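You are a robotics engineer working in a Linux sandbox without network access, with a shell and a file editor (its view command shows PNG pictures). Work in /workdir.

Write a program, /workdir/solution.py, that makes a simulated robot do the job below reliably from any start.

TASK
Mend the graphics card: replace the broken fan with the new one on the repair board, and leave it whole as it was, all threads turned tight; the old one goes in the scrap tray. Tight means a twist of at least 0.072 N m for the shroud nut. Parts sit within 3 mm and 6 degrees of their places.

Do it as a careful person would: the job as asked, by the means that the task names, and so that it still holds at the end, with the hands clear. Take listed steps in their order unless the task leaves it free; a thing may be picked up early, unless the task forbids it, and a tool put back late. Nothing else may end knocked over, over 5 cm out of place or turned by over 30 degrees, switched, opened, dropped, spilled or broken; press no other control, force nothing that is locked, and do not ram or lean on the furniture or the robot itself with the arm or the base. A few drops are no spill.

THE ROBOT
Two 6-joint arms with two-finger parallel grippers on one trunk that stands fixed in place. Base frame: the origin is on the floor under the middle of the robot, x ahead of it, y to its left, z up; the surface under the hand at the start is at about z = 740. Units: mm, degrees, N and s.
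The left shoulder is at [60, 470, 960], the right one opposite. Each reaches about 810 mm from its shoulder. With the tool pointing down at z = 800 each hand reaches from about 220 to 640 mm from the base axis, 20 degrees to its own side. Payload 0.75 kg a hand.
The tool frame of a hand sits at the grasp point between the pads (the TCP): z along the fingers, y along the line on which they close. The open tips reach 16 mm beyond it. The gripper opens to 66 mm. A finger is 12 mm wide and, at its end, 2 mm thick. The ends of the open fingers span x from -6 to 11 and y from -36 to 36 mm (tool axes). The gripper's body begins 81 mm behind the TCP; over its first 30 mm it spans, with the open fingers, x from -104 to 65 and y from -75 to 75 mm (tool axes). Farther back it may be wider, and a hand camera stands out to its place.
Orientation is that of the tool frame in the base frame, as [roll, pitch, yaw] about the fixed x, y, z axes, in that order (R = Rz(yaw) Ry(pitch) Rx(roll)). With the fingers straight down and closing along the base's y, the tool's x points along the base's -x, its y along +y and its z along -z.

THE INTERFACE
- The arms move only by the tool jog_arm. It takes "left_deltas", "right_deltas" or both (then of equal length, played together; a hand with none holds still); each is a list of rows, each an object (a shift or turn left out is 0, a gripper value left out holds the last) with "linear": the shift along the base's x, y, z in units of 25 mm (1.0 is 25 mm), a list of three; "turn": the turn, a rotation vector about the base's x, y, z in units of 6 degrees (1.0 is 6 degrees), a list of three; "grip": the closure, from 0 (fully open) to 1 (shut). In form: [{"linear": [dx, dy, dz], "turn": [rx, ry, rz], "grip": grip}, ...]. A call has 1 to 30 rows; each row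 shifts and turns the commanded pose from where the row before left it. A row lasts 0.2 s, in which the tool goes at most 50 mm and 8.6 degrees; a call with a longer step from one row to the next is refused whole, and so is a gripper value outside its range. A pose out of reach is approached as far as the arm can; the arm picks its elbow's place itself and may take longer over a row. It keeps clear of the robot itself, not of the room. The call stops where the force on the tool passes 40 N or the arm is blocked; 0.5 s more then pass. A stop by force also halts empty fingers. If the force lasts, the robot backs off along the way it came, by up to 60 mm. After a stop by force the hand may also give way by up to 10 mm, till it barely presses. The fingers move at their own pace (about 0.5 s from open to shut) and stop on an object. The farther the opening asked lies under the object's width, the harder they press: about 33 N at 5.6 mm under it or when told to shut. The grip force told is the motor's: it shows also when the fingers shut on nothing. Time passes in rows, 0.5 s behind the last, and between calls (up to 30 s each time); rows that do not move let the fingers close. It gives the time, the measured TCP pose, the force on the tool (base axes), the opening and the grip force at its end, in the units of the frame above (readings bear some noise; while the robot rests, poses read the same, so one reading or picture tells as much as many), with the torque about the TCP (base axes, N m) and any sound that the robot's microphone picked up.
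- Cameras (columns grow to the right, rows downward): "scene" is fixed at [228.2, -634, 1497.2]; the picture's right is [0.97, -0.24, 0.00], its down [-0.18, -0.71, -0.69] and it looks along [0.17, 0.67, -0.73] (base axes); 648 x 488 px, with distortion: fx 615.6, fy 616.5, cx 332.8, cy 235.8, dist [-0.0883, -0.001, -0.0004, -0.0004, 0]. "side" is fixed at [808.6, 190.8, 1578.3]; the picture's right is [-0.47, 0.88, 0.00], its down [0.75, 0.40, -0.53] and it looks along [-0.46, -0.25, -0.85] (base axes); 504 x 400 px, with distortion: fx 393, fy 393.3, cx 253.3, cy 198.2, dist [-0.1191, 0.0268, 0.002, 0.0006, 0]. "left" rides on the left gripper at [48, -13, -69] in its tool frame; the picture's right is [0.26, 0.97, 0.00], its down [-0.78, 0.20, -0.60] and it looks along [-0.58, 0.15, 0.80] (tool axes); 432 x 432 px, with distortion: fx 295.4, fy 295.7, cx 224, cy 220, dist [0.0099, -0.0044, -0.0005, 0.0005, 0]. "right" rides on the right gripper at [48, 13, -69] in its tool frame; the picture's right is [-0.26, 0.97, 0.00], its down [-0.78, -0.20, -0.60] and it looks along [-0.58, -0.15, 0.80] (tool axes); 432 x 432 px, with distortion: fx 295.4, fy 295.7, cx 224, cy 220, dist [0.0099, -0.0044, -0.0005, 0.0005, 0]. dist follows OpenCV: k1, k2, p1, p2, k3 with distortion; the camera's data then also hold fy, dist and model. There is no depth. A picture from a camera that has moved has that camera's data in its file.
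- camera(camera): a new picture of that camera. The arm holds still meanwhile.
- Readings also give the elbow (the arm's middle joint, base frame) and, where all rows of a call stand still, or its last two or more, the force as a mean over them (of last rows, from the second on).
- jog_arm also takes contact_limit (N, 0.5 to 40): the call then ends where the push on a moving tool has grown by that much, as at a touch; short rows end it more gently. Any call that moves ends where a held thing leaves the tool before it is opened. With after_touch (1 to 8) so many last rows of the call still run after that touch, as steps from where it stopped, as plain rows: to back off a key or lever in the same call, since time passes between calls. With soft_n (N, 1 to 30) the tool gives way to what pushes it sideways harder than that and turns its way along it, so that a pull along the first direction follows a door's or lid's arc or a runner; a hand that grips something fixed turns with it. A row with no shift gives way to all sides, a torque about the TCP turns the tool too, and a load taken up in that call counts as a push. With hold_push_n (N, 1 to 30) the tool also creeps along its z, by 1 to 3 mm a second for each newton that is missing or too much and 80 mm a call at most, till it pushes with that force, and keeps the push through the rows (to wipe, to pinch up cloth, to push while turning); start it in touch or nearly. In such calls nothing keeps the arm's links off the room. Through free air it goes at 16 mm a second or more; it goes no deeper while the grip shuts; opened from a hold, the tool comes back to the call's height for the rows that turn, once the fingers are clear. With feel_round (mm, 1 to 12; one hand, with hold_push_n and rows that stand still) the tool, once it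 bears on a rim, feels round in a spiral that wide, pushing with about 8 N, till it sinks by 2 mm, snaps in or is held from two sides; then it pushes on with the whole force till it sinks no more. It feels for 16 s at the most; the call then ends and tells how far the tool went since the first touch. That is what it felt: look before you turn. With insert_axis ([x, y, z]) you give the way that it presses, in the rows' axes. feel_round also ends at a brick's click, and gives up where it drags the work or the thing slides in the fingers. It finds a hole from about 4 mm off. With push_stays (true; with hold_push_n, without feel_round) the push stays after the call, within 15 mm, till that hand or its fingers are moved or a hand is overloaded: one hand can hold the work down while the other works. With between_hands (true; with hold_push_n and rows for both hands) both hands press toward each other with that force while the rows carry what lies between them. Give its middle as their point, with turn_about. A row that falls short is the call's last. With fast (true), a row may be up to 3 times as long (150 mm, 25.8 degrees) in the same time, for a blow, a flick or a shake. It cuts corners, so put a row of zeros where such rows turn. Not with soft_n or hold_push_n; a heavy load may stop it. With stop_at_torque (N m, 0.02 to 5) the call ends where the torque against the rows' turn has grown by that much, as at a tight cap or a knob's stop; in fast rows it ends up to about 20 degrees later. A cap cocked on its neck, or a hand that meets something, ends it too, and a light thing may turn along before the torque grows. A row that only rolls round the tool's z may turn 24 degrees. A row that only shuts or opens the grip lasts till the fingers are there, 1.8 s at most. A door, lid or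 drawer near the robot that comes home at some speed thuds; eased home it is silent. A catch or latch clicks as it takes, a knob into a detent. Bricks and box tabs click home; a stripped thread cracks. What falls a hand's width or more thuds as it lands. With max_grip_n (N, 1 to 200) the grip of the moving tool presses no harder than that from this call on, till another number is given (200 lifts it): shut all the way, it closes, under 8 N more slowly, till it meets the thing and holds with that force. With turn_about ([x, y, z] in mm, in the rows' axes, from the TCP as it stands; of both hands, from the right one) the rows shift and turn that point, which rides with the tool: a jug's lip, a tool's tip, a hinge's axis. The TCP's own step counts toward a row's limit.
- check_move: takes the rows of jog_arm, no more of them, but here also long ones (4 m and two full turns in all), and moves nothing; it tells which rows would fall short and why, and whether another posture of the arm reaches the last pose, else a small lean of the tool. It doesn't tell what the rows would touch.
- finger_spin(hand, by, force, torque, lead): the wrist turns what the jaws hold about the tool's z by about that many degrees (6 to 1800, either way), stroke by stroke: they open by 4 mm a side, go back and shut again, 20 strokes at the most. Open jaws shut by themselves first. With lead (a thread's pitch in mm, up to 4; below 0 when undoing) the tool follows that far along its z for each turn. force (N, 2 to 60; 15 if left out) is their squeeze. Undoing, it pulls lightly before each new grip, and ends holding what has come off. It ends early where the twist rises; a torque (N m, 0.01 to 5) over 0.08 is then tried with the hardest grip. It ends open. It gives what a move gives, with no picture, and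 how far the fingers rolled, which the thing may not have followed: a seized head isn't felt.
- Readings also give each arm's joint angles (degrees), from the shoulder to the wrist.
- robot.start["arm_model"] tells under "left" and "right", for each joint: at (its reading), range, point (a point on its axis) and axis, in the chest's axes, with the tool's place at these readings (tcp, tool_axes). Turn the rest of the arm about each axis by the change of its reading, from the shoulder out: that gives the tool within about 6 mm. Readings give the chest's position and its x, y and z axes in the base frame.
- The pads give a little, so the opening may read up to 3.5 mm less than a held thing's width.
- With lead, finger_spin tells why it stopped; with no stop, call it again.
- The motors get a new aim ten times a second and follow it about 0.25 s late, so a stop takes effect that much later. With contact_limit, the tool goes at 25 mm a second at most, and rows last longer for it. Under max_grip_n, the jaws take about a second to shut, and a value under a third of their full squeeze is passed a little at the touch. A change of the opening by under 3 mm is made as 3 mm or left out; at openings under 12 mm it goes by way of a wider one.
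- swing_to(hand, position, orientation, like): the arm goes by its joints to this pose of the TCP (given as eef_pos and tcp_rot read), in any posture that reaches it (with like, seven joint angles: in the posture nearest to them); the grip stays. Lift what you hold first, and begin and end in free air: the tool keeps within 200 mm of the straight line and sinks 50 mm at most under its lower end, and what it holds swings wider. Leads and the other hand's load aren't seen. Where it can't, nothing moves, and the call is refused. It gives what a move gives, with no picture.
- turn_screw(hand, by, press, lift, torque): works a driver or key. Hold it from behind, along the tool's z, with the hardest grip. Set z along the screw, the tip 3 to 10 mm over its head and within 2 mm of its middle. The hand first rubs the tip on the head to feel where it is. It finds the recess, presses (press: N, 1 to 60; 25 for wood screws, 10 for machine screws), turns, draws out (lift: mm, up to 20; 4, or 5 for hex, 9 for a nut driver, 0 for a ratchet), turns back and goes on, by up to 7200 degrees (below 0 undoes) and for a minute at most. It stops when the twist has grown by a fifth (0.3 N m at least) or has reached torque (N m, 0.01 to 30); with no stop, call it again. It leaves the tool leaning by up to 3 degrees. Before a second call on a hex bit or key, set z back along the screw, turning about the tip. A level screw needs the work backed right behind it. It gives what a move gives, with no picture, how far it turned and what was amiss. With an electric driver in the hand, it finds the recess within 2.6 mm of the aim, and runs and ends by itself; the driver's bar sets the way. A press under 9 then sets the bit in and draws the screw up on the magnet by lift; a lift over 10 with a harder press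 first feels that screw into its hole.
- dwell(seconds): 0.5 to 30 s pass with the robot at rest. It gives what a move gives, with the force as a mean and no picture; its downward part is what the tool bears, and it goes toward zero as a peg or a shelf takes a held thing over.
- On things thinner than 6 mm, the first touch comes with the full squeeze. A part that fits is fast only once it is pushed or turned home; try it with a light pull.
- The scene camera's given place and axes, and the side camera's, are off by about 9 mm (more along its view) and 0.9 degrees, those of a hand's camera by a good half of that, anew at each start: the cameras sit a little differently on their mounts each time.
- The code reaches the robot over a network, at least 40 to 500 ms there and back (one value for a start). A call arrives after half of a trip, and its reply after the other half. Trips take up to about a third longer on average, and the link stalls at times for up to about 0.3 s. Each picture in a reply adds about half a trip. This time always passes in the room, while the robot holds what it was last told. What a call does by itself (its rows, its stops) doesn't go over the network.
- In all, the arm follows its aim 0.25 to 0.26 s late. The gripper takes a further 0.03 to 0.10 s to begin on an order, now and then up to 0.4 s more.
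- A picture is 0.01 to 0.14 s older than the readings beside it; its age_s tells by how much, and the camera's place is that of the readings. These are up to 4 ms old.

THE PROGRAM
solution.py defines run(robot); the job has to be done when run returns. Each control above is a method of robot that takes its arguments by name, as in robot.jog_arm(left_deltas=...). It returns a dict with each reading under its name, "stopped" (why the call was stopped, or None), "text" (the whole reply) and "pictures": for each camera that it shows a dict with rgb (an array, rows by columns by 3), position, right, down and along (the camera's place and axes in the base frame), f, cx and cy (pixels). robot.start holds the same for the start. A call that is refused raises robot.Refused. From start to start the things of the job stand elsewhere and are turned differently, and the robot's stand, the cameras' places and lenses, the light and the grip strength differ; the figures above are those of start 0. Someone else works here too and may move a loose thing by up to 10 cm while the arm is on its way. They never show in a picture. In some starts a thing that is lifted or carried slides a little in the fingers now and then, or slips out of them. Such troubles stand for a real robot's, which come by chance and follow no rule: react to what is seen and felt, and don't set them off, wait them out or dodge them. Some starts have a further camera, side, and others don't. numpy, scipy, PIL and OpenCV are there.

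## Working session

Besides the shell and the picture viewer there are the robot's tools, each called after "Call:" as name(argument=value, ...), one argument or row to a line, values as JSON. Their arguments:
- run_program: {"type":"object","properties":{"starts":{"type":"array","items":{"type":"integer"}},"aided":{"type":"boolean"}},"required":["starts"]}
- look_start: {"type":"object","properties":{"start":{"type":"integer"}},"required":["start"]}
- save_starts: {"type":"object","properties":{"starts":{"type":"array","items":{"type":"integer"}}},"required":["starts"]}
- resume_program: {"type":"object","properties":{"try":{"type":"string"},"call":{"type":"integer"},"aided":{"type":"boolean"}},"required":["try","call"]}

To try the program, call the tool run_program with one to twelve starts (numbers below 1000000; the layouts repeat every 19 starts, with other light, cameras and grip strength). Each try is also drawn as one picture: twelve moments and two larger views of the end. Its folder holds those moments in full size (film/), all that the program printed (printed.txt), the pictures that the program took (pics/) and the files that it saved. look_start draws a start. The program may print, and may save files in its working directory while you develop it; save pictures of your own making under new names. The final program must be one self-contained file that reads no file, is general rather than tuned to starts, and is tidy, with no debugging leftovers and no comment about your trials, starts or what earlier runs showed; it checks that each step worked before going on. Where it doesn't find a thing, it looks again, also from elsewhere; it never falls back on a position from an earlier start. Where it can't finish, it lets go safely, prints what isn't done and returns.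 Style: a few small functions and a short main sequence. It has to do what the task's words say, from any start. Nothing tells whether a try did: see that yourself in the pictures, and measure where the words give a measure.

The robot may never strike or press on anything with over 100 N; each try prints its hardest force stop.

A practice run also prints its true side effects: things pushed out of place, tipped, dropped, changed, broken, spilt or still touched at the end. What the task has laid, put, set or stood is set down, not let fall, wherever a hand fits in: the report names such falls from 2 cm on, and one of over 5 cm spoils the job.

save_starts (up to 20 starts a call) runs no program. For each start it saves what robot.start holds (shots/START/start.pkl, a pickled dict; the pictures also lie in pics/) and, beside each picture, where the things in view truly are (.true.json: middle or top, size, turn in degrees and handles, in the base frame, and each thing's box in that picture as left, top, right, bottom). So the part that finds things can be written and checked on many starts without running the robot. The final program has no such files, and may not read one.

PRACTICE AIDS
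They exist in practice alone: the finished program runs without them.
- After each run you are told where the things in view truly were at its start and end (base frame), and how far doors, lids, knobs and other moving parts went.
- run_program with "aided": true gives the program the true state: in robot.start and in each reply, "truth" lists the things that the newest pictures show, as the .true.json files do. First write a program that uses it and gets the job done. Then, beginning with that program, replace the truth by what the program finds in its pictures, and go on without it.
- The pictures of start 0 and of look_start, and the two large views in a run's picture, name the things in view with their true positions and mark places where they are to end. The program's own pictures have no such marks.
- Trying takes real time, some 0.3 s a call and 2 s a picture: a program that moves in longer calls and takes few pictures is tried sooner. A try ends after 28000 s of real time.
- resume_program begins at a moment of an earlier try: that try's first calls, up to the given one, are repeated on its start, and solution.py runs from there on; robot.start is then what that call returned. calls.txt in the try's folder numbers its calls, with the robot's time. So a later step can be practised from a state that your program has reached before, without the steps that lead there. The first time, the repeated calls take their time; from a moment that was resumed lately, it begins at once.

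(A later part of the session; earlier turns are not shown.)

```bash
cd /workdir && wc -l dev/*.py && cat dev/core.py
```

```text
    3 dev/an1.py
   69 dev/arm0.py
   32 dev/base.py
  523 dev/core.py
  386 dev/core_v1.py
   10 dev/crop.py
   82 dev/dbg.py
   50 dev/exp1.py
   22 dev/exp2.py
   39 dev/exp3.py
   26 dev/exp3lib.py
   20 dev/exp4.py
   20 dev/exp5.py
   29 dev/joints.py
   35 dev/lib.py
   13 dev/mont.py
   29 dev/ov.py
   19 dev/plot.py
   11 dev/show.py
   13 dev/t1.py
   35 dev/t2.py
   14 dev/t3.py
   42 dev/t4.py
   27 dev/t5.py
   26 dev/t6.py
   74 dev/t7.py
    7 dev/t8.py
   45 dev/t9.py
   71 dev/vis0.py
 1772 total
import cv2
import numpy as np
from numpy.linalg import inv, norm
from scipy.ndimage import gaussian_filter1d, map_coordinates
from scipy.spatial.transform import Rotation


# ---------------------------------------------------------------- poses

def pose(place=(0, 0, 0), turn=(0, 0, 0)):
    """A 4 x 4 pose from a place and a rotation vector in degrees."""
    T = np.eye(4)
    T[:3, :3] = cv2.Rodrigues(np.radians(np.array(turn, float)))[0]
    T[:3, 3] = place
    return T


def turn_of(R):
    return Rotation.from_matrix(R[:3, :3]).as_rotvec(degrees=True)


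def gap(goal, T):
    """The shift and the turn that take pose T to the goal."""
    return np.r_[goal[:3, 3] - T[:3, 3], turn_of(goal[:3, :3] @ T[:3, :3].T)]


def carry(T, points):
    return np.asarray(points, float) @ T[:3, :3].T + T[:3, 3]


def raised(T, height):
    return pose((0, 0, height)) @ T


def flat(place, yaw=0):
    return pose(place, (0, 0, yaw))


def downward(place, yaw=0, lean=0):
    """The tool pointing down; a lean takes the wrist to the camera's side."""
    return flat(place, yaw) @ pose(turn=(0, 180 - lean, 0))


def heading(T):
    return np.degrees(np.arctan2(-T[0, 1], T[1, 1]))


def wrapped(angle, period=360):
    return (angle + period / 2) % period - period / 2


def tilt(T):
    return np.degrees(np.arccos(np.clip(T[2, 2], -1, 1)))


def between(A, B, turn, share):
    """The pose part way from A to B, on a way that changes the heading by turn."""
    end = flat((0, 0, 0), -turn) @ B
    T = flat((0, 0, 0), turn * share) @ pose(turn=gap(end, A)[3:] * share) @ A
    T[:3, 3] = A[:3, 3] + (B[:3, 3] - A[:3, 3]) * share
    return T


# ---------------------------------------------------------------- outlines
# An outline has a row for each sample: point, direction along the edge, direction out of the thing.

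def line(a, b, out, step=2.5):
    a, b = np.array(a, float), np.array(b, float)
    count = max(2, int(norm(b - a) / step))
    share = (np.arange(count)[:, None] + 0.5) / count
    return np.c_[a + (b - a) * share, np.tile(np.r_[(b - a) / norm(b - a), out], (count, 1))]


def ring(middle, radius, sign=1, count=40):
    angle = np.arange(count) * 2 * np.pi / count
    out = np.c_[np.cos(angle), np.sin(angle), 0 * angle]
    return np.c_[np.array(middle) + radius * out, np.cross((0, 0, 1), out), sign * out]


def rectangle(x, y, z, corner):
    return np.vstack([line((s * x, corner - y, z), (s * x, y - corner, z), (s, 0, 0)) for s in (-1, 1)]
                     + [line((corner - x, s * y, z), (x - corner, s * y, z), (0, s, 0)) for s in (-1, 1)])


def hexagon(middle, radius):
    corners = ring(middle, radius, count=6)[:, :3]
    return np.vstack([line(0.85 * a + 0.15 * b, 0.15 * a + 0.85 * b, (a + b) / 2 - middle, 0.8)
                      for a, b in zip(corners, np.roll(corners, 1, 0))])


def facing(outline, eye):
    """Which samples have their wall turned to the eye."""
    sight = eye - outline[:, :3]
    return (sight * outline[:, 6:]).sum(1) > 0.03 * norm(sight, axis=1)


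def silhouette(outline, eye, depth):
    """The outline of an upright prism: walls that face the eye end at their foot."""
    seen = outline.copy()
    seen[facing(outline, eye), 2] -= depth
    return seen


# A shape gives, for an eye's place, a thing's outlines, each with the picture layer in which the thing stands out.

def shroud_shape(eye):
    outline = np.vstack([rectangle(29.05, 78.1, 13, 4)] + [ring((0, y, 13), 22.85, -1) for y in (-31, 31)])
    return [("red", outline[~facing(outline, eye)])]


def fan_shape(eye):
    holes = [ring((x, y, 12), 2.15, count=12) for x in (-20, 20) for y in (-20, 20)]
    return [("dark", np.vstack(holes + [silhouette(rectangle(25, 25, 12, 4), eye, 12)])),
            ("pale", ring((0, 0, 11.65), 7.6, count=32))]


def nut_shape(eye):
    foot = ring((0, 0, 0), 6.05)
    return [("warm", ring((0, 0, 19.4), 7.9)), ("cool", foot[facing(foot, eye)])]


def tray_shape(eye):
    return [("warm", silhouette(rectangle(55, 65, 25, 8), eye, 25))]


def card_shape(eye):
    contacts = rectangle(2.9, 43.9, 11.7, 0.5) + np.r_[-37.2, -2.5, np.zeros(7)]
    return [("warm", np.vstack([contacts] + [hexagon((0, y, 38.5), 4.68) for y in (-69, 69)]))]


def finger_outline(width):
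    edges = []
    for s in (-1, 1):
        y = s * width / 2
        edges += [line((8.7, y + s * 3.1, 14.2), (15.9, y + s * 17.5, -20), (1, s, 1), 1.5),
                  line((-1.9, y + s * 0.15, 13.4), (-21.2, y + s * 5.5, -40), (-1, -s, 0), 2),
                  line((7, y, 16.1), (0.4, y - s * 0.1, 15.9), (0, 0, 1), 0.8)]
    return [("dark", np.vstack(edges))]


def finger_bodies(width):
    corners = np.array([(8.3, 0, 16), (8.3, 2.4, 16), (-1, 0, 16), (-1, 2.4, 16), (20, 5.5, -40),
                        (20, 26, -40), (-21, 5.5, -40), (-27, 7, -56), (-27, 30, -56), (16, 7, -56)])
    return [(corners + (0, width / 2, 0)) * (1, s, 1) for s in (-1, 1)]


# ---------------------------------------------------------------- pictures

class Picture:
    """A camera's picture, with the means to fit outlines to its edges."""

    def __init__(self, data):
        self.rgb = data["rgb"]
        self.focal = np.array([data["f"], data.get("fy", data["f"])])
        self.centre = np.array([data["cx"], data["cy"]])
        self.dist = np.array(data.get("dist", np.zeros(5)), float)
        self.given = pose(data["position"], turn_of(np.c_[data["right"], data["down"], data["along"]]))
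        self.hidden = np.zeros(self.rgb.shape[:2], np.uint8)
        r, g, b = np.moveaxis(self.rgb.astype(np.float32), 2, 0)
        self.layers = {"red": r - g, "cool": g - r, "warm": r - b, "pale": r,
                       "dark": -12 * np.sqrt(np.maximum(np.maximum(r, g), b))}

    def project(self, points):
        """Pixels of points that are given in the camera's frame."""
        k1, k2, p1, p2, k3 = self.dist
        x, y = (points[:, :2] / np.maximum(points[:, 2:], 1)).T
        rr = np.minimum(x * x + y * y, 2)
        radial = 1 + rr * (k1 + rr * (k2 + rr * k3))
        return np.c_[x * radial + 2 * p1 * x * y + p2 * (rr + 2 * x * x),
                     y * radial + 2 * p2 * x * y + p1 * (rr + 2 * y * y)] * self.focal + self.centre

    def hide(self, view, body, windows=()):
        """Leaves out what lies behind a convex body, but for the windows in it."""
        cover = np.zeros_like(self.hidden)
        for points, value in [(body, 1)] + [(window, 0) for window in windows]:
            hull = cv2.convexHull(self.project(carry(view, points)).clip(-3000, 3000).astype(np.int32))
            cv2.fillConvexPoly(cover, hull, value)
            cv2.polylines(cover, [hull], True, 1, 6)
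        self.hidden |= cover

    def shows(self, pixels):
        cell = np.round(pixels).astype(int)
        within = cell.clip(4, np.array(self.hidden.shape[::-1]) - 5)
        return (cell == within).all(1) & (self.hidden[within[:, 1], within[:, 0]] == 0)

    def trace(self, view, outline):
        """Pixels and outward normals of an outline."""
        pixels, along, out = (self.project(carry(view, outline[:, :3] + 0.2 * step))
                              for step in (0, outline[:, 3:6], outline[:, 6:]))
        normals = (along - pixels)[:, ::-1] * (1, -1)
        normals *= np.sign((normals * (out - pixels)).sum(1, keepdims=True))
        return pixels, normals / (norm(normals, axis=1, keepdims=True) + 1e-9)

    def edges(self, layer, pixels, normals, reach):
        """How far along each normal the layer falls off; NaN where it doesn't."""
        steps = np.arange(-reach - 2, reach + 2.1, 0.5)
        probes = pixels[:, None] + steps[:, None] * normals[:, None]
        aside = normals[:, None, ::-1] * (1, -1)
        profile = sum(map_coordinates(self.layers[layer], (probes + k * aside).T[::-1], order=1, mode="nearest")
                      for k in (-1, 0, 1)).T / 3
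        fall = -2 * gaussian_filter1d(profile, 1.4, axis=1, order=1)
        before, here, after = fall[:, 3:-5], fall[:, 4:-4], fall[:, 5:-3]
        peaks = here * ((here >= before) & (here >= after) & (here > 4)) * np.exp(-0.5 * (steps[4:-4] / reach) ** 2)
        best = np.arange(len(pixels)), peaks.argmax(1)
        bend = np.minimum(before[best] - 2 * here[best] + after[best], -1e-6)
        offset = steps[4:-4][best[1]] + 0.25 * (before[best] - after[best]) / bend
        return np.where(peaks[best] > 0, offset, np.nan)

    def match(self, view, shape, reach):
        """The visible samples of a shape, with the edge pixels found for them and their normals."""
        found = [np.zeros((0, 7))]
        for layer, outline in shape(inv(view)[:3, 3]):
            pixels, normals = self.trace(view, outline)
            seen = self.shows(pixels)
            if seen.any():
                offset = self.edges(layer, pixels[seen], normals[seen], reach)
                found.append(np.c_[outline[seen, :3], pixels[seen] + offset[:, None] * normals[seen], normals[seen]])
        return np.vstack(found)

    def miss(self, view, found):
        return ((found[:, 3:5] - self.project(carry(view, found[:, :3]))) * found[:, 5:]).sum(1)


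def fit(sights, guess, spread, reach, start=None):
    """Refines parameters, known as guess with covariance spread, until shapes lie on their edges.

    A sight is (picture, view, shape): view(x) is the shape's pose in the camera's frame, and
    shape(eye) gives its outlines. Returns the parameters, their covariance, and for how many
    samples, and what share of those in view, an edge lies within a pixel.
    """
    x, prior = np.array(guess if start is None else start, float), inv(spread)
    for reach in [r for r in (20, 14, 10, 7, 5, 3.5, 2.5, 2) if r <= reach]:
        found = [picture.match(view(x), shape, reach) for picture, view, shape in sights]

        def misses(values):
            return np.concatenate([picture.miss(view(values), f) for (picture, view, _), f in zip(sights, found)])

        miss = misses(x)
        known = np.isfinite(miss)
        slope = np.stack([(miss - misses(x + step))[known] / 0.01 for step in np.eye(len(x)) * 0.01], 1)
        change = np.zeros(len(x))
        for scale in reach / np.array([1, 2, 3, 3.5, 3.5]):
            weight = (1 + ((miss[known] - slope @ change) / scale) ** 2) ** -2 / (reach / 2) ** 2
            information = slope.T @ (slope * weight[:, None]) + prior
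            change = np.linalg.solve(information, slope.T @ (weight * miss[known]) - prior @ (x - guess))
        x = x + change
    hits = int((np.abs(misses(x)) < 1).sum())
    return x, inv(information), hits, hits / max(len(miss), 1)


def best_start(sight, guess, spread, count=600):
    """Of many parameters drawn around the guess, those that put the shape most nearly on edges."""
    picture, view, shape = sight
    draws = np.random.default_rng(0).multivariate_normal(guess, spread, count)
    scores = np.zeros(count)
    for layer, outline in shape(inv(view(guess))[:3, 3]):
        smooth = cv2.GaussianBlur(picture.layers[layer], (0, 0), 3)
        slope = np.dstack(np.gradient(smooth)[::-1])
        for i, x in enumerate(draws):
            pixels, normals = picture.trace(view(x), outline)
            seen = picture.shows(pixels)
            columns, rows = np.round(pixels[seen]).astype(int).T
            scores[i] += (-(slope[rows, columns] * normals[seen]).sum(1)).clip(0, 8).sum()
    return draws[np.argsort(-scores)[:6]]


def search(sights, guess, spread):
    """A fit from the best of several starts, for a guess that is only rough."""
    fits = [fit(sights, guess, spread, 14, start) for start in best_start(sights[0], guess, spread)]
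    return max(fits, key=lambda result: result[2])


# ---------------------------------------------------------------- things

class Thing:
    """A part or the tray. Its frame lies under its middle; its pose is given in the card's frame."""

    def __init__(self, name, shape, size, symmetry, depth=3, sure=0.8, windows=()):
        self.name, self.shape, self.size, self.windows = name, shape, np.array(size), windows
        self.symmetry = symmetry   # the least turn after which it is the same again
        self.depth = depth         # how far above its foot the fingertips take it
        self.sure = sure           # the share of its outline that has to show where it lies free
        self.pose = None

    @property
    def corners(self):
        return np.array([(x, y, z) for x in (-0.5, 0.5) for y in (-0.5, 0.5) for z in (0, 1)]) * self.size

    def refit(self, picture, view, start, spread):
        """Its pose near start, and the share of its outline that the picture shows there."""
        sights = [(picture, lambda x: view @ start @ pose(x[:3], x[3:]), self.shape)]
        guess, spread = np.zeros(6), np.diag(spread) ** 2
        x, _, hits, share = fit(sights, guess, spread, 5)
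        if share < self.sure:
            farther = search(sights, guess, spread)
            if farther[2] > 1.15 * hits:
                x, _, hits, share = farther
        samples = sum(len(outline) for _, outline in self.shape(inv(view @ start)[:3, 3]))
        return start @ pose(x[:3], x[3:]), min(share, 2 * hits / samples)

    def spot(self, picture, view, level=0):
        """Poses at a level, likeliest first, at which its outline follows the picture's edges."""
        ys, xs = np.mgrid[-420:420, -240:280]
        pixels = picture.project(carry(view, np.c_[xs.ravel(), ys.ravel(), np.full(xs.size, level + self.size[2])]))
        yaws = np.arange(0, self.symmetry, 250 / self.size.max())
        scores = np.zeros((len(yaws),) + xs.shape, np.float32)
        for layer, outline in self.shape(np.array([0, 0, 1e4])):
            plan = cv2.remap(picture.layers[layer], pixels.astype(np.float32).reshape(*xs.shape, 2), None, 1)
            slope = np.array(np.gradient(cv2.GaussianBlur(plan, (0, 0), 1.3))[::-1])
            slope *= picture.shows(pixels).reshape(xs.shape) / (norm(slope, axis=0) + 3)
            for score, yaw in zip(scores, yaws):
                turned = flat((0, 0, 0), yaw)
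                columns, rows, _ = np.round(carry(turned, outline[:, :3]) + 85).astype(int).T
                for part, out in zip(slope, carry(turned, outline[:, 6:]).T):
                    kernel = np.zeros((171, 171), np.float32)
                    np.add.at(kernel, (rows, columns), -out)
                    score += cv2.filter2D(part, -1, kernel, borderType=cv2.BORDER_CONSTANT)
        best = scores.max(0)
        for _ in range(4):
            cell = np.unravel_index(best.argmax(), best.shape)
            yield flat((xs[cell], ys[cell], level), wrapped(yaws[scores[:, cell[0], cell[1]].argmax()], self.symmetry))
            best[np.hypot(xs - xs[cell], ys - ys[cell]) < self.size[0] / 2] = 0


# ---------------------------------------------------------------- arms

JOINTS = [0, 1, 3, 4, 5, 6]
FRICTION = np.array([0.13, 0.8, 0.37, 0.14, 0.16, 0.1])   # degrees by which each joint trails its command
SMALLEST = np.array([0.04, 0.08, 0.07, 0.1, 0.1, 0.15])   # degrees below which a joint is left alone
STIFFNESS = np.array([1.0, 2.3, 2.7, 0.6, 1.3, 0.2])      # N m per degree
WORK_AREA = np.array([360, 0, 748])                       # the middle of what lies before the robot, base frame
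OFFSETS = np.array([1.2, 0.8, 0.8, 2.5, 2.5, 5.0])        # degrees by which each joint's reading may be off


class Arm:
    """One arm and its camera. Poses are true poses in the card's frame."""

    def __init__(self, robot, side):
        self.robot, self.side, self.sign = robot, side, 1 if side == "left" else -1
        self.yaw = -90 * self.sign
        model, chest = robot.start["arm_model"][side], np.array(robot.start["chest position"])
        self.at = np.array(model["at"])[JOINTS]
        self.range = np.array(model["range"])[JOINTS]
        self.points = np.array(model["point"])[JOINTS] + chest
        self.axes = np.array(model["axis"])[JOINTS]
        self.axes /= norm(self.axes, axis=1, keepdims=True)
        self.tcp = pose(model["tcp"] + chest, turn_of(np.array(model["tool_axes"]).T))
        self.errors = np.r_[np.zeros(6), -WORK_AREA, 0]   # joint offsets, then the base's place and yaw
        self.spread = np.diag(np.r_[OFFSETS, 12, 12, 5, 5] ** 2)
        self.friction, self.sag = FRICTION, np.array([0, -1.1, -0.4, 0, 0, 0])
        self.q = self.at
        self.read(robot.start)
        self.command = self.reading.copy()
        self.mount = inv(self.reading) @ Picture(robot.start["pictures"][side]).given
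        self.load = self.grasp = None

    def chain(self, q):
        """The tool's pose in the base frame at these joint angles, and its change per degree."""
        T, axes, points = np.eye(4), [], []
        for axis, point, angle in zip(self.axes, self.points, q - self.at):
            axes.append(T[:3, :3] @ axis)
            points.append(carry(T, point))
            joint = pose(point, axis * angle)
            joint[:3, 3] -= joint[:3, :3] @ point
            T = T @ joint
        T = T @ self.tcp
        return T, np.r_[np.radians(np.cross(axes, T[:3, 3] - points)).T, np.transpose(axes)]

    def solve(self, goal, q):
        """The joint angles, near q, for a pose in the base frame."""
        for _ in range(40):
            T, slope = self.chain(q)
            step = np.linalg.solve(slope.T @ slope + 1e-3 * np.eye(6), slope.T @ gap(goal, T))
            q = (q + step / max(1, np.abs(step).max() / 12)).clip(*self.range.T)
            if np.abs(step).max() < 0.003:
                break
        return q

    def placed(self, errors):
        return flat(errors[6:9], errors[9]) @ self.chain(self.q + errors[:6])[0]

    @property
    def tool(self):
        return self.placed(self.errors)

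    @property
    def view(self):
        return inv(self.tool @ self.mount)

    @property
    def rolled(self):
        """The wrist's roll, clockwise as seen from above."""
        return -self.sign * self.q[5]

    def in_base(self, T):
        return inv(flat(self.errors[6:9], self.errors[9])) @ T

    def angles_for(self, goal, near):
        return self.solve(self.in_base(goal), near + self.errors[:6]) - self.errors[:6]

    def stretch(self, goal):
        """The share of its easy reach that a pose takes; poses too near the trunk count as beyond it."""
        T = self.in_base(goal)
        return norm(carry(T, (0, 0, -200)) - self.points[1]) / 584 + (norm(T[:2, 3]) < 240)

    def read(self, reply):
        self.reply, before = reply, self.q
        turn = Rotation.from_euler("xyz", reply[self.side + "_tcp_rot"], degrees=True)
        self.reading = pose(reply[self.side + "_eef_pos"], turn.as_rotvec(degrees=True))
        self.q = self.solve(self.reading, np.array(reply[self.side + "_joint angles"])[JOINTS])
        self.width = reply[self.side + "_width"]
        self.spread[:6, :6] += np.diag(np.minimum(0.03 + 0.01 * np.abs(self.q - before), 0.15) ** 2)

    def jog(self, rows, **options):
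        for first in range(0, len(rows), 30):
            self.read(self.robot.jog_arm(**{self.side + "_deltas": rows[first:first + 30]}, **options))
            if self.reply["stopped"] or "out of reach" in self.reply["text"]:
                self.command = self.reading.copy()
                break

    def swing(self, goal):
        """A move by the joints, after which the commanded pose is known exactly."""
        q = self.angles_for(goal, self.q * (1, 1, 1, 1, 1, 0)) + self.sag
        self.command = self.chain(q)[0]
        turn = Rotation.from_matrix(self.command[:3, :3]).as_euler("xyz", degrees=True)
        self.read(self.robot.swing_to(hand=self.side, position=list(self.command[:3, 3]), orientation=list(turn),
                                      like=list(np.insert(q, 2, 0))))

    def rows_to(self, q, longest=48):
        """The rows that take the command to these joint angles."""
        goal = self.chain(q)[0]
        step, self.command = gap(goal, self.command), goal
        count = int(max(norm(step[:3]) / longest, norm(step[3:]) / 8.4)) + 1
        return [{"linear": list(step[:3] / 25 / count), "turn": list(step[3:] / 6 / count)} for _ in range(count)]

    def steer(self, goal, step=30, free=True):
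        """One straight move, with each joint's command leading it by what its friction takes."""
        start, q, rows = self.tool, self.q, []
        turn = self.rolled - wrapped(self.rolled - heading(goal) + heading(start))
        count = int(max(norm(gap(goal, start)[:3]) / step, abs(turn) / 7.5, norm(goal[:3, 2] - start[:3, 2]) * 10)) + 1
        for i in range(1, count + 1):
            onward = self.angles_for(between(start, goal, turn, i / count), q)
            way = np.clip((onward - q) * count / SMALLEST, -1, 1)
            if i == 1:
                rows += self.rows_to(q + self.sag + 0.7 * way * self.friction)
            q = onward
            rows += self.rows_to(q + self.sag + way * self.friction)
        self.jog(rows)
        if free and not self.reply["stopped"]:
            short = (q - self.q).clip(-1, 1) * (np.abs(way) == 1)
            self.sag += short * (0.7 if count > 3 else 0.35)
            self.friction = (self.friction + 0.12 * short * way).clip(0.6 * FRICTION, 1.6 * FRICTION)

    def go(self, goal, within, step=30):
        """Steers through free air until the tool is that near its goal."""
        for attempt in range(14):
            self.steer(goal, step)
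            miss = gap(goal, self.tool)
            if max(norm(miss[:2]), abs(miss[2]) / 2, norm(miss[3:])) < within * (1 + attempt / 8) or self.reply["stopped"]:
                break

    def lean_on(self, force):
        """Leaves the joints where they are, pressing down with this force (pulling, below 0)."""
        torque = np.degrees(self.chain(self.q)[1][2]) / 1000 * -force
        self.jog(self.rows_to(self.q + self.sag + torque / STIFFNESS, 3))

    def roll_to(self, angle, step=23.5, **options):
        turn = angle - self.rolled
        count = int(abs(turn) / step) + 1
        rows = [{"turn": list(self.command[:3, 2] * turn / 6 / count)}] * count
        self.command = self.command @ pose(turn=(0, 0, turn))
        self.jog(rows, **options)

    def open(self, width, **options):
        self.jog([{"grip": float(np.clip(1 - width / 66, 0, 1))}], **options)

    def picture(self):
        picture = Picture(self.robot.camera(camera=self.side)["pictures"][self.side])
        for body in finger_bodies(self.width):
            picture.hide(inv(self.mount), body)
        return picture

    def calibrate(self):
        """Finds how the camera sits on its mount, from the fingers at two openings."""
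        sights, given = [], self.mount
        for width in (38, 66):
            self.open(width)
            outline = finger_outline(self.width)
            picture = Picture(self.robot.camera(camera=self.side)["pictures"][self.side])
            sights.insert(0, (picture, lambda x: inv(given @ pose(x[:3], x[3:])), lambda eye, o=outline: o))
        x, _, hits, share = search(sights, np.zeros(6), np.diag([3.5] * 3 + [0.5] * 3) ** 2)
        self.mount = given @ pose(x[:3], x[3:])
        return share

    def locate(self, picture, marks):
        """Corrects the arm's errors from a picture of things that are fixed in the card's frame."""
        sights = [(picture, lambda x, T=mark.pose: inv(self.placed(x) @ self.mount) @ T, mark.shape) for mark in marks]
        self.spread[6:, 6:] += np.diag([0.3, 0.3, 0.1, 0.15]) ** 2
        result = fit(sights, self.errors, self.spread, 7)
        if result[3] < 0.6:
            result = max(result, search(sights, self.errors, self.spread), key=lambda r: r[2])
        if result[2] > 30 and result[3] > 0.5:
            self.errors, self.spread = result[:2]
            return True
        return False

    def look(self, marks=()):
        """Corrects, from a new picture, the load's pose in the hand and the arm's errors."""
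        picture = self.picture()
        if self.load:
            grasp, share = self.load.refit(picture, inv(self.mount), self.grasp, (0.7, 1.5, 1.5, 3, 1, 1.5))
            if share > 0.6 * self.load.sure:
                self.grasp = grasp
            picture.hide(inv(self.mount) @ self.grasp, self.load.corners, self.load.windows)
        return bool(marks) and self.locate(picture, marks)

    def bring(self, goal, within, step=30):
        """Takes the load to a pose."""
        self.go(goal @ inv(self.grasp), within, step)

    def grip(self, thing, lean=0):
        """The tool's pose in the frame of a thing that it holds."""
        return downward((0, 0, thing.depth + 8.3 * np.sin(np.radians(lean))), self.yaw, lean) @ pose((0, 0, -16))
```

```bash
cd /workdir && cat dev/exp3lib.py dev/exp4.py dev/exp5.py dev/dbg.py
```

```text
def things():
    W=[ring((0,y,12),22)[:,:3] for y in (-31,31)]
    return (Thing('card',card_shape,(82,190,49),360),Thing('shroud',shroud_shape,(58,156,13),180,windows=W),Thing('good fan',fan_shape,(50,50,12),90),Thing('new fan',fan_shape,(50,50,12),90),
        Thing('nut a',nut_shape,(16,16,20),1,6,0.58),Thing('nut b',nut_shape,(16,16,20),1,6,0.58))
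def pick(A,th):
    A.open(min(66,th.size[0]+12))
    for h,w,step in ((70,3,30),(25,1.5,10),(0,1,5)):
        A.go(raised(th.pose@A.grip(th),h),w,step)
        th.pose,s=th.refit(A.picture(),A.view,th.pose,(3,3,1.5,.5,.5,3))
    A.open(0,max_grip_n=20)
    A.load,A.grasp=th,inv(A.tool)@th.pose; st(A,'grip')
    A.look()
    A.bring(raised(th.pose,15),3,4); A.look(); st(A,'lifted')
    A.bring(raised(th.pose,57),3,10); A.look()
def seat(A,goal,rise,marks):
    A.bring(raised(goal,max(57-goal[2,3],rise+6)),2); A.look(marks); st(A,'over')
    for k in range(4):
        A.bring(raised(goal,rise+4),1.2,5); A.look(marks)
        A.bring(raised(goal,rise+2),0.5,2); st(A,'hover')
        A.steer(raised(goal,-3)@inv(A.grasp),1.5,False); st(A,'down'); A.look(marks); st(A,'seen')
        if (A.tool@A.grasp)[2,3]<goal[2,3]+1.5: return True
def leave(A,marks):
    th=A.load; th.pose=A.tool@A.grasp; A.lean_on(0); A.open(min(66,th.size[0]+12)); A.load=None
    A.go(raised(A.tool,30),3,6); p=A.picture(); th.pose,s=th.refit(p,A.view,th.pose,(1.5,1.5,1.5,2,2,2)); st(A,'left',th.name)
    A.go(raised(A.tool,30),3,10)
def tq(A,n=4):
    A.jog([{}]*n); return A.reply[A.side+'_wrist_torque'][2]
def run(robot):
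    card,shroud,good,new,na,nb=things()
    L,R,_=restore(robot,'016_start9','nut on')
    A=L; A.load=None; nm='shroud nut'
    A.lean_on(2); st(A,'lean',nm); print([tq(A) for _ in range(5)])
    A.roll_to(165,stop_at_torque=0.08); st(A,'rolled',nm)
    for k in range(7):
        A.open(28); A.lean_on(0); A.roll_to(-165); h=heading(A.tool)
        A.go(downward((0,69,max(63,66.5-0.73*k)),h),0.9)
        A.open(0,max_grip_n=20); A.lean_on(2); st(A,'grip %d'%k,nm)
        if k<4:
            A.roll_to(165,stop_at_torque=0.08); st(A,'rolled',nm); print(tq(A),tq(A))
            if A.reply['stopped']: return
        else:
            checkpoint('stroke %d'%k)
            for a in range(-145,166,20):
                A.roll_to(a,7); t=tq(A); print(a,'%.2f'%(a-A.rolled),t,tr(nm)[0],A.width, A.reply['left_ft_force'])
                if abs(t)>0.14: checkpoint('tight'); print([tq(A) for _ in range(5)]); print(A.reply['text']); return
def tq(A,n=8):
    v=[]
    for _ in range(n): A.jog([{}]); v.append(A.reply[A.side+'_wrist_torque'][2])
    return '%.3f (%.2f..%.2f) first3 %.3f'%(np.mean(v),v[0],v[-1],np.mean(v[:3]))
def run(robot):
    card,shroud,good,new,na,nb=things()
    L,R,_=restore(robot,'017_start9','tight')
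    A=L; nm='shroud nut'
    print('rest',tq(A))
    for force in (20,25,30,200):
        A.open(28); A.lean_on(0); A.roll_to(-60); A.roll_to(-40); print('free',tq(A,6)); h=heading(A.tool)
        A.go(downward((0,69,63),h),0.9)
        A.open(0,max_grip_n=force); A.lean_on(1); st(A,'grip %d'%force,nm); print(A.reply['left_grasp_force'])
        for a in (-20,20):
            A.roll_to(a,7); print(a,A.reply['left_wrist_torque'][2],tq(A),tr(nm)[0],A.width,A.reply['left_grasp_force'])
    checkpoint('hard')
    A.roll_to(100,23); print(A.reply['left_wrist_torque'][2],tq(A),tr(nm)[0],A.width)
    for a in range(90,20,-10):
        A.roll_to(a,7); print(a,A.reply['left_wrist_torque'][2],tq(A,3),tr(nm)[0],A.width)
    A.open(28); A.roll_to(0); A.go(downward((0,69,90),-90),2); A.look([shroud])


# ======================= DEV ONLY
import pickle, time, traceback, copy
np.set_printoptions(precision=2, suppress=True, linewidth=200)
LOG = []; STATE = []; GOS = []; SNAP = {}; ARMS = {}
VERBOSE = globals().get('VERBOSE', False)
class Proxy:
    def __init__(s, robot):
        s._r = robot; s.start = robot.start; s.Refused = robot.Refused; s.n = 0; s.last = robot.start; LOG.append(('start', {}, robot.start))
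    def __getattr__(s, name):
        def f(**k):
            r = getattr(s._r, name)(**k); s.n += 1; LOG.append((name, k, r)); s.last = r
            extra = [l[:160] for l in r['text'].split('\n') if not l.startswith(('time', 'left_', 'right_', 'chest', 'taken', 'left joints allow', 'right joints allow', 'stops so far'))]
            if extra and name != 'check_move': print('  #', s.n, name, {a: b for a, b in k.items() if 'deltas' not in a}, extra)
            return r
        return f
_init = Arm.__init__
def init(s, *a, **k):
    _init(s, *a, **k); ARMS[s.side] = s
Arm.__init__ = init
THINGS = {}
_tinit = Thing.__init__
def tinit(s, *a, **k):
    _tinit(s, *a, **k); THINGS[s.name] = s
Thing.__init__ = tinit
def checkpoint(name, extra=None):
    r = ARMS['left'].robot
    arms = {k: copy.deepcopy({a: (b.name if a == 'load' and b else b) for a, b in A.__dict__.items() if a != 'robot'}) for k, A in ARMS.items()}
    SNAP[name] = (r.n, r.start, arms, copy.deepcopy(extra), {k: copy.deepcopy(t.pose) for k, t in THINGS.items()})
    print('CHECKPOINT', name, '#', r.n, 't', r.last.get('time'))
    pickle.dump(SNAP, open('snap.pkl', 'wb'))
def restore(robot, run, name):
    n, start, arms, extra, *more = pickle.load(open('/workdir/runs/%s/snap.pkl' % run, 'rb'))[name]
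    robot.n = n; robot.start = start; LOG[0] = ('start', {}, start); LOG.extend([('old', {}, {})] * n)
    for k, d in arms.items():
        A = ARMS.get(k) or Arm(robot, k); A.__dict__.update(d); A.robot = robot
        if A.load: A.load = THINGS[A.load]
    for k, T in (more[0] if more else {}).items(): THINGS[k].pose = T
    return ARMS['left'], ARMS['right'], extra
def tr(name):
    name = {'new fan': 'fan', 'good fan': 'fan', 'shroud': 'fan shroud', 'old fan': 'broken fan'}.get(name, 'shroud nut' if 'nut' in name else name)
    return [(*[int(v) for v in t['centre']], int(t['yaw']), t['tilt']) for t in ARMS['left'].robot.last.get('truth', []) if t['name'] == name and 'centre' in t]
def six(T): return np.r_[T[:3, 3], turn_of(T)]
def st(A, tag, name=None):
    name = name or (A.load.name if A.load else '')
    print(tag, '#', A.robot.n, 'load' if A.load else 'tool', six(A.tool @ A.grasp) if A.load else A.tool[:3, 3], 'roll %.1f' % A.rolled, 'w', A.width, 'F', A.reply[A.side + '_ft_force'], A.reply[A.side + '_wrist_torque'][2], tr(name))
_go = Arm.go
def go(s, goal, *a, **k):
    n = s.robot.n; r = _go(s, goal, *a, **k)
    if VERBOSE or s.robot.n - n > 5: print('  go', s.side, goal[:3, 3], a, 'calls', s.robot.n - n, 'miss', gap(goal, s.tool), '#', s.robot.n)
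    GOS.append((s.robot.n - n, a, k, gap(goal, s.tool))); return r
Arm.go = go
_pic = Arm.picture
def pic(s, *a, **k):
    p = _pic(s, *a, **k); p.n = s.robot.n
    cv2.imwrite('n%03d.png' % p.n, p.rgb[:, :, ::-1])
    STATE.append(dict(n=p.n, side=s.side, q=s.q.copy(), errors=s.errors.copy(), spread=s.spread.copy(), mount=s.mount.copy(), tool=s.tool, width=s.width, load=s.load and s.load.name, grasp=s.grasp, fits=[], things={k: t.pose for k, t in THINGS.items()})); return p
Arm.picture = pic
_fit = fit
LASTFIT = []
def fit(*a, **k):
    r = _fit(*a, **k); LASTFIT.append(r[2:]); return r
_loc = Arm.locate
def loc(s, p, marks, *a, **k):
    T = s.tool; LASTFIT.clear(); r = _loc(s, p, marks, *a, **k)
    print('  locate', s.side, '#', s.robot.n, r, '%d %.2f' % max(LASTFIT), len(LASTFIT), 'jump', gap(s.tool, T)); STATE[-1]['located'] = s.tool; STATE[-1]['marks'] = [m.name for m in marks]; return r
Arm.locate = loc
_refit = Thing.refit
def refit(s, p, view, start, spread, *a, **k):
    T, share = _refit(s, p, view, start, spread, *a, **k)
    print('  refit', s.name, '#', getattr(p, 'n', 0), '%.2f' % share, 'by', six(inv(start) @ T), *(() if any(A.load is s for A in ARMS.values()) else ('at', T[:3, 3])))
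    if STATE: STATE[-1]['fits'].append((s.name, view @ T, share))
    return T, share
Thing.refit = refit
_run = run
def run(robot):
    t = time.time(); c = time.process_time()
    try: _run(Proxy(robot))
    except Exception: print(traceback.format_exc())
    print('real %.0f cpu %.1f' % (time.time() - t, time.process_time() - c))
    pickle.dump((LOG, STATE), open('log.pkl', 'wb')); pickle.dump(GOS, open('gos.pkl', 'wb'))
```

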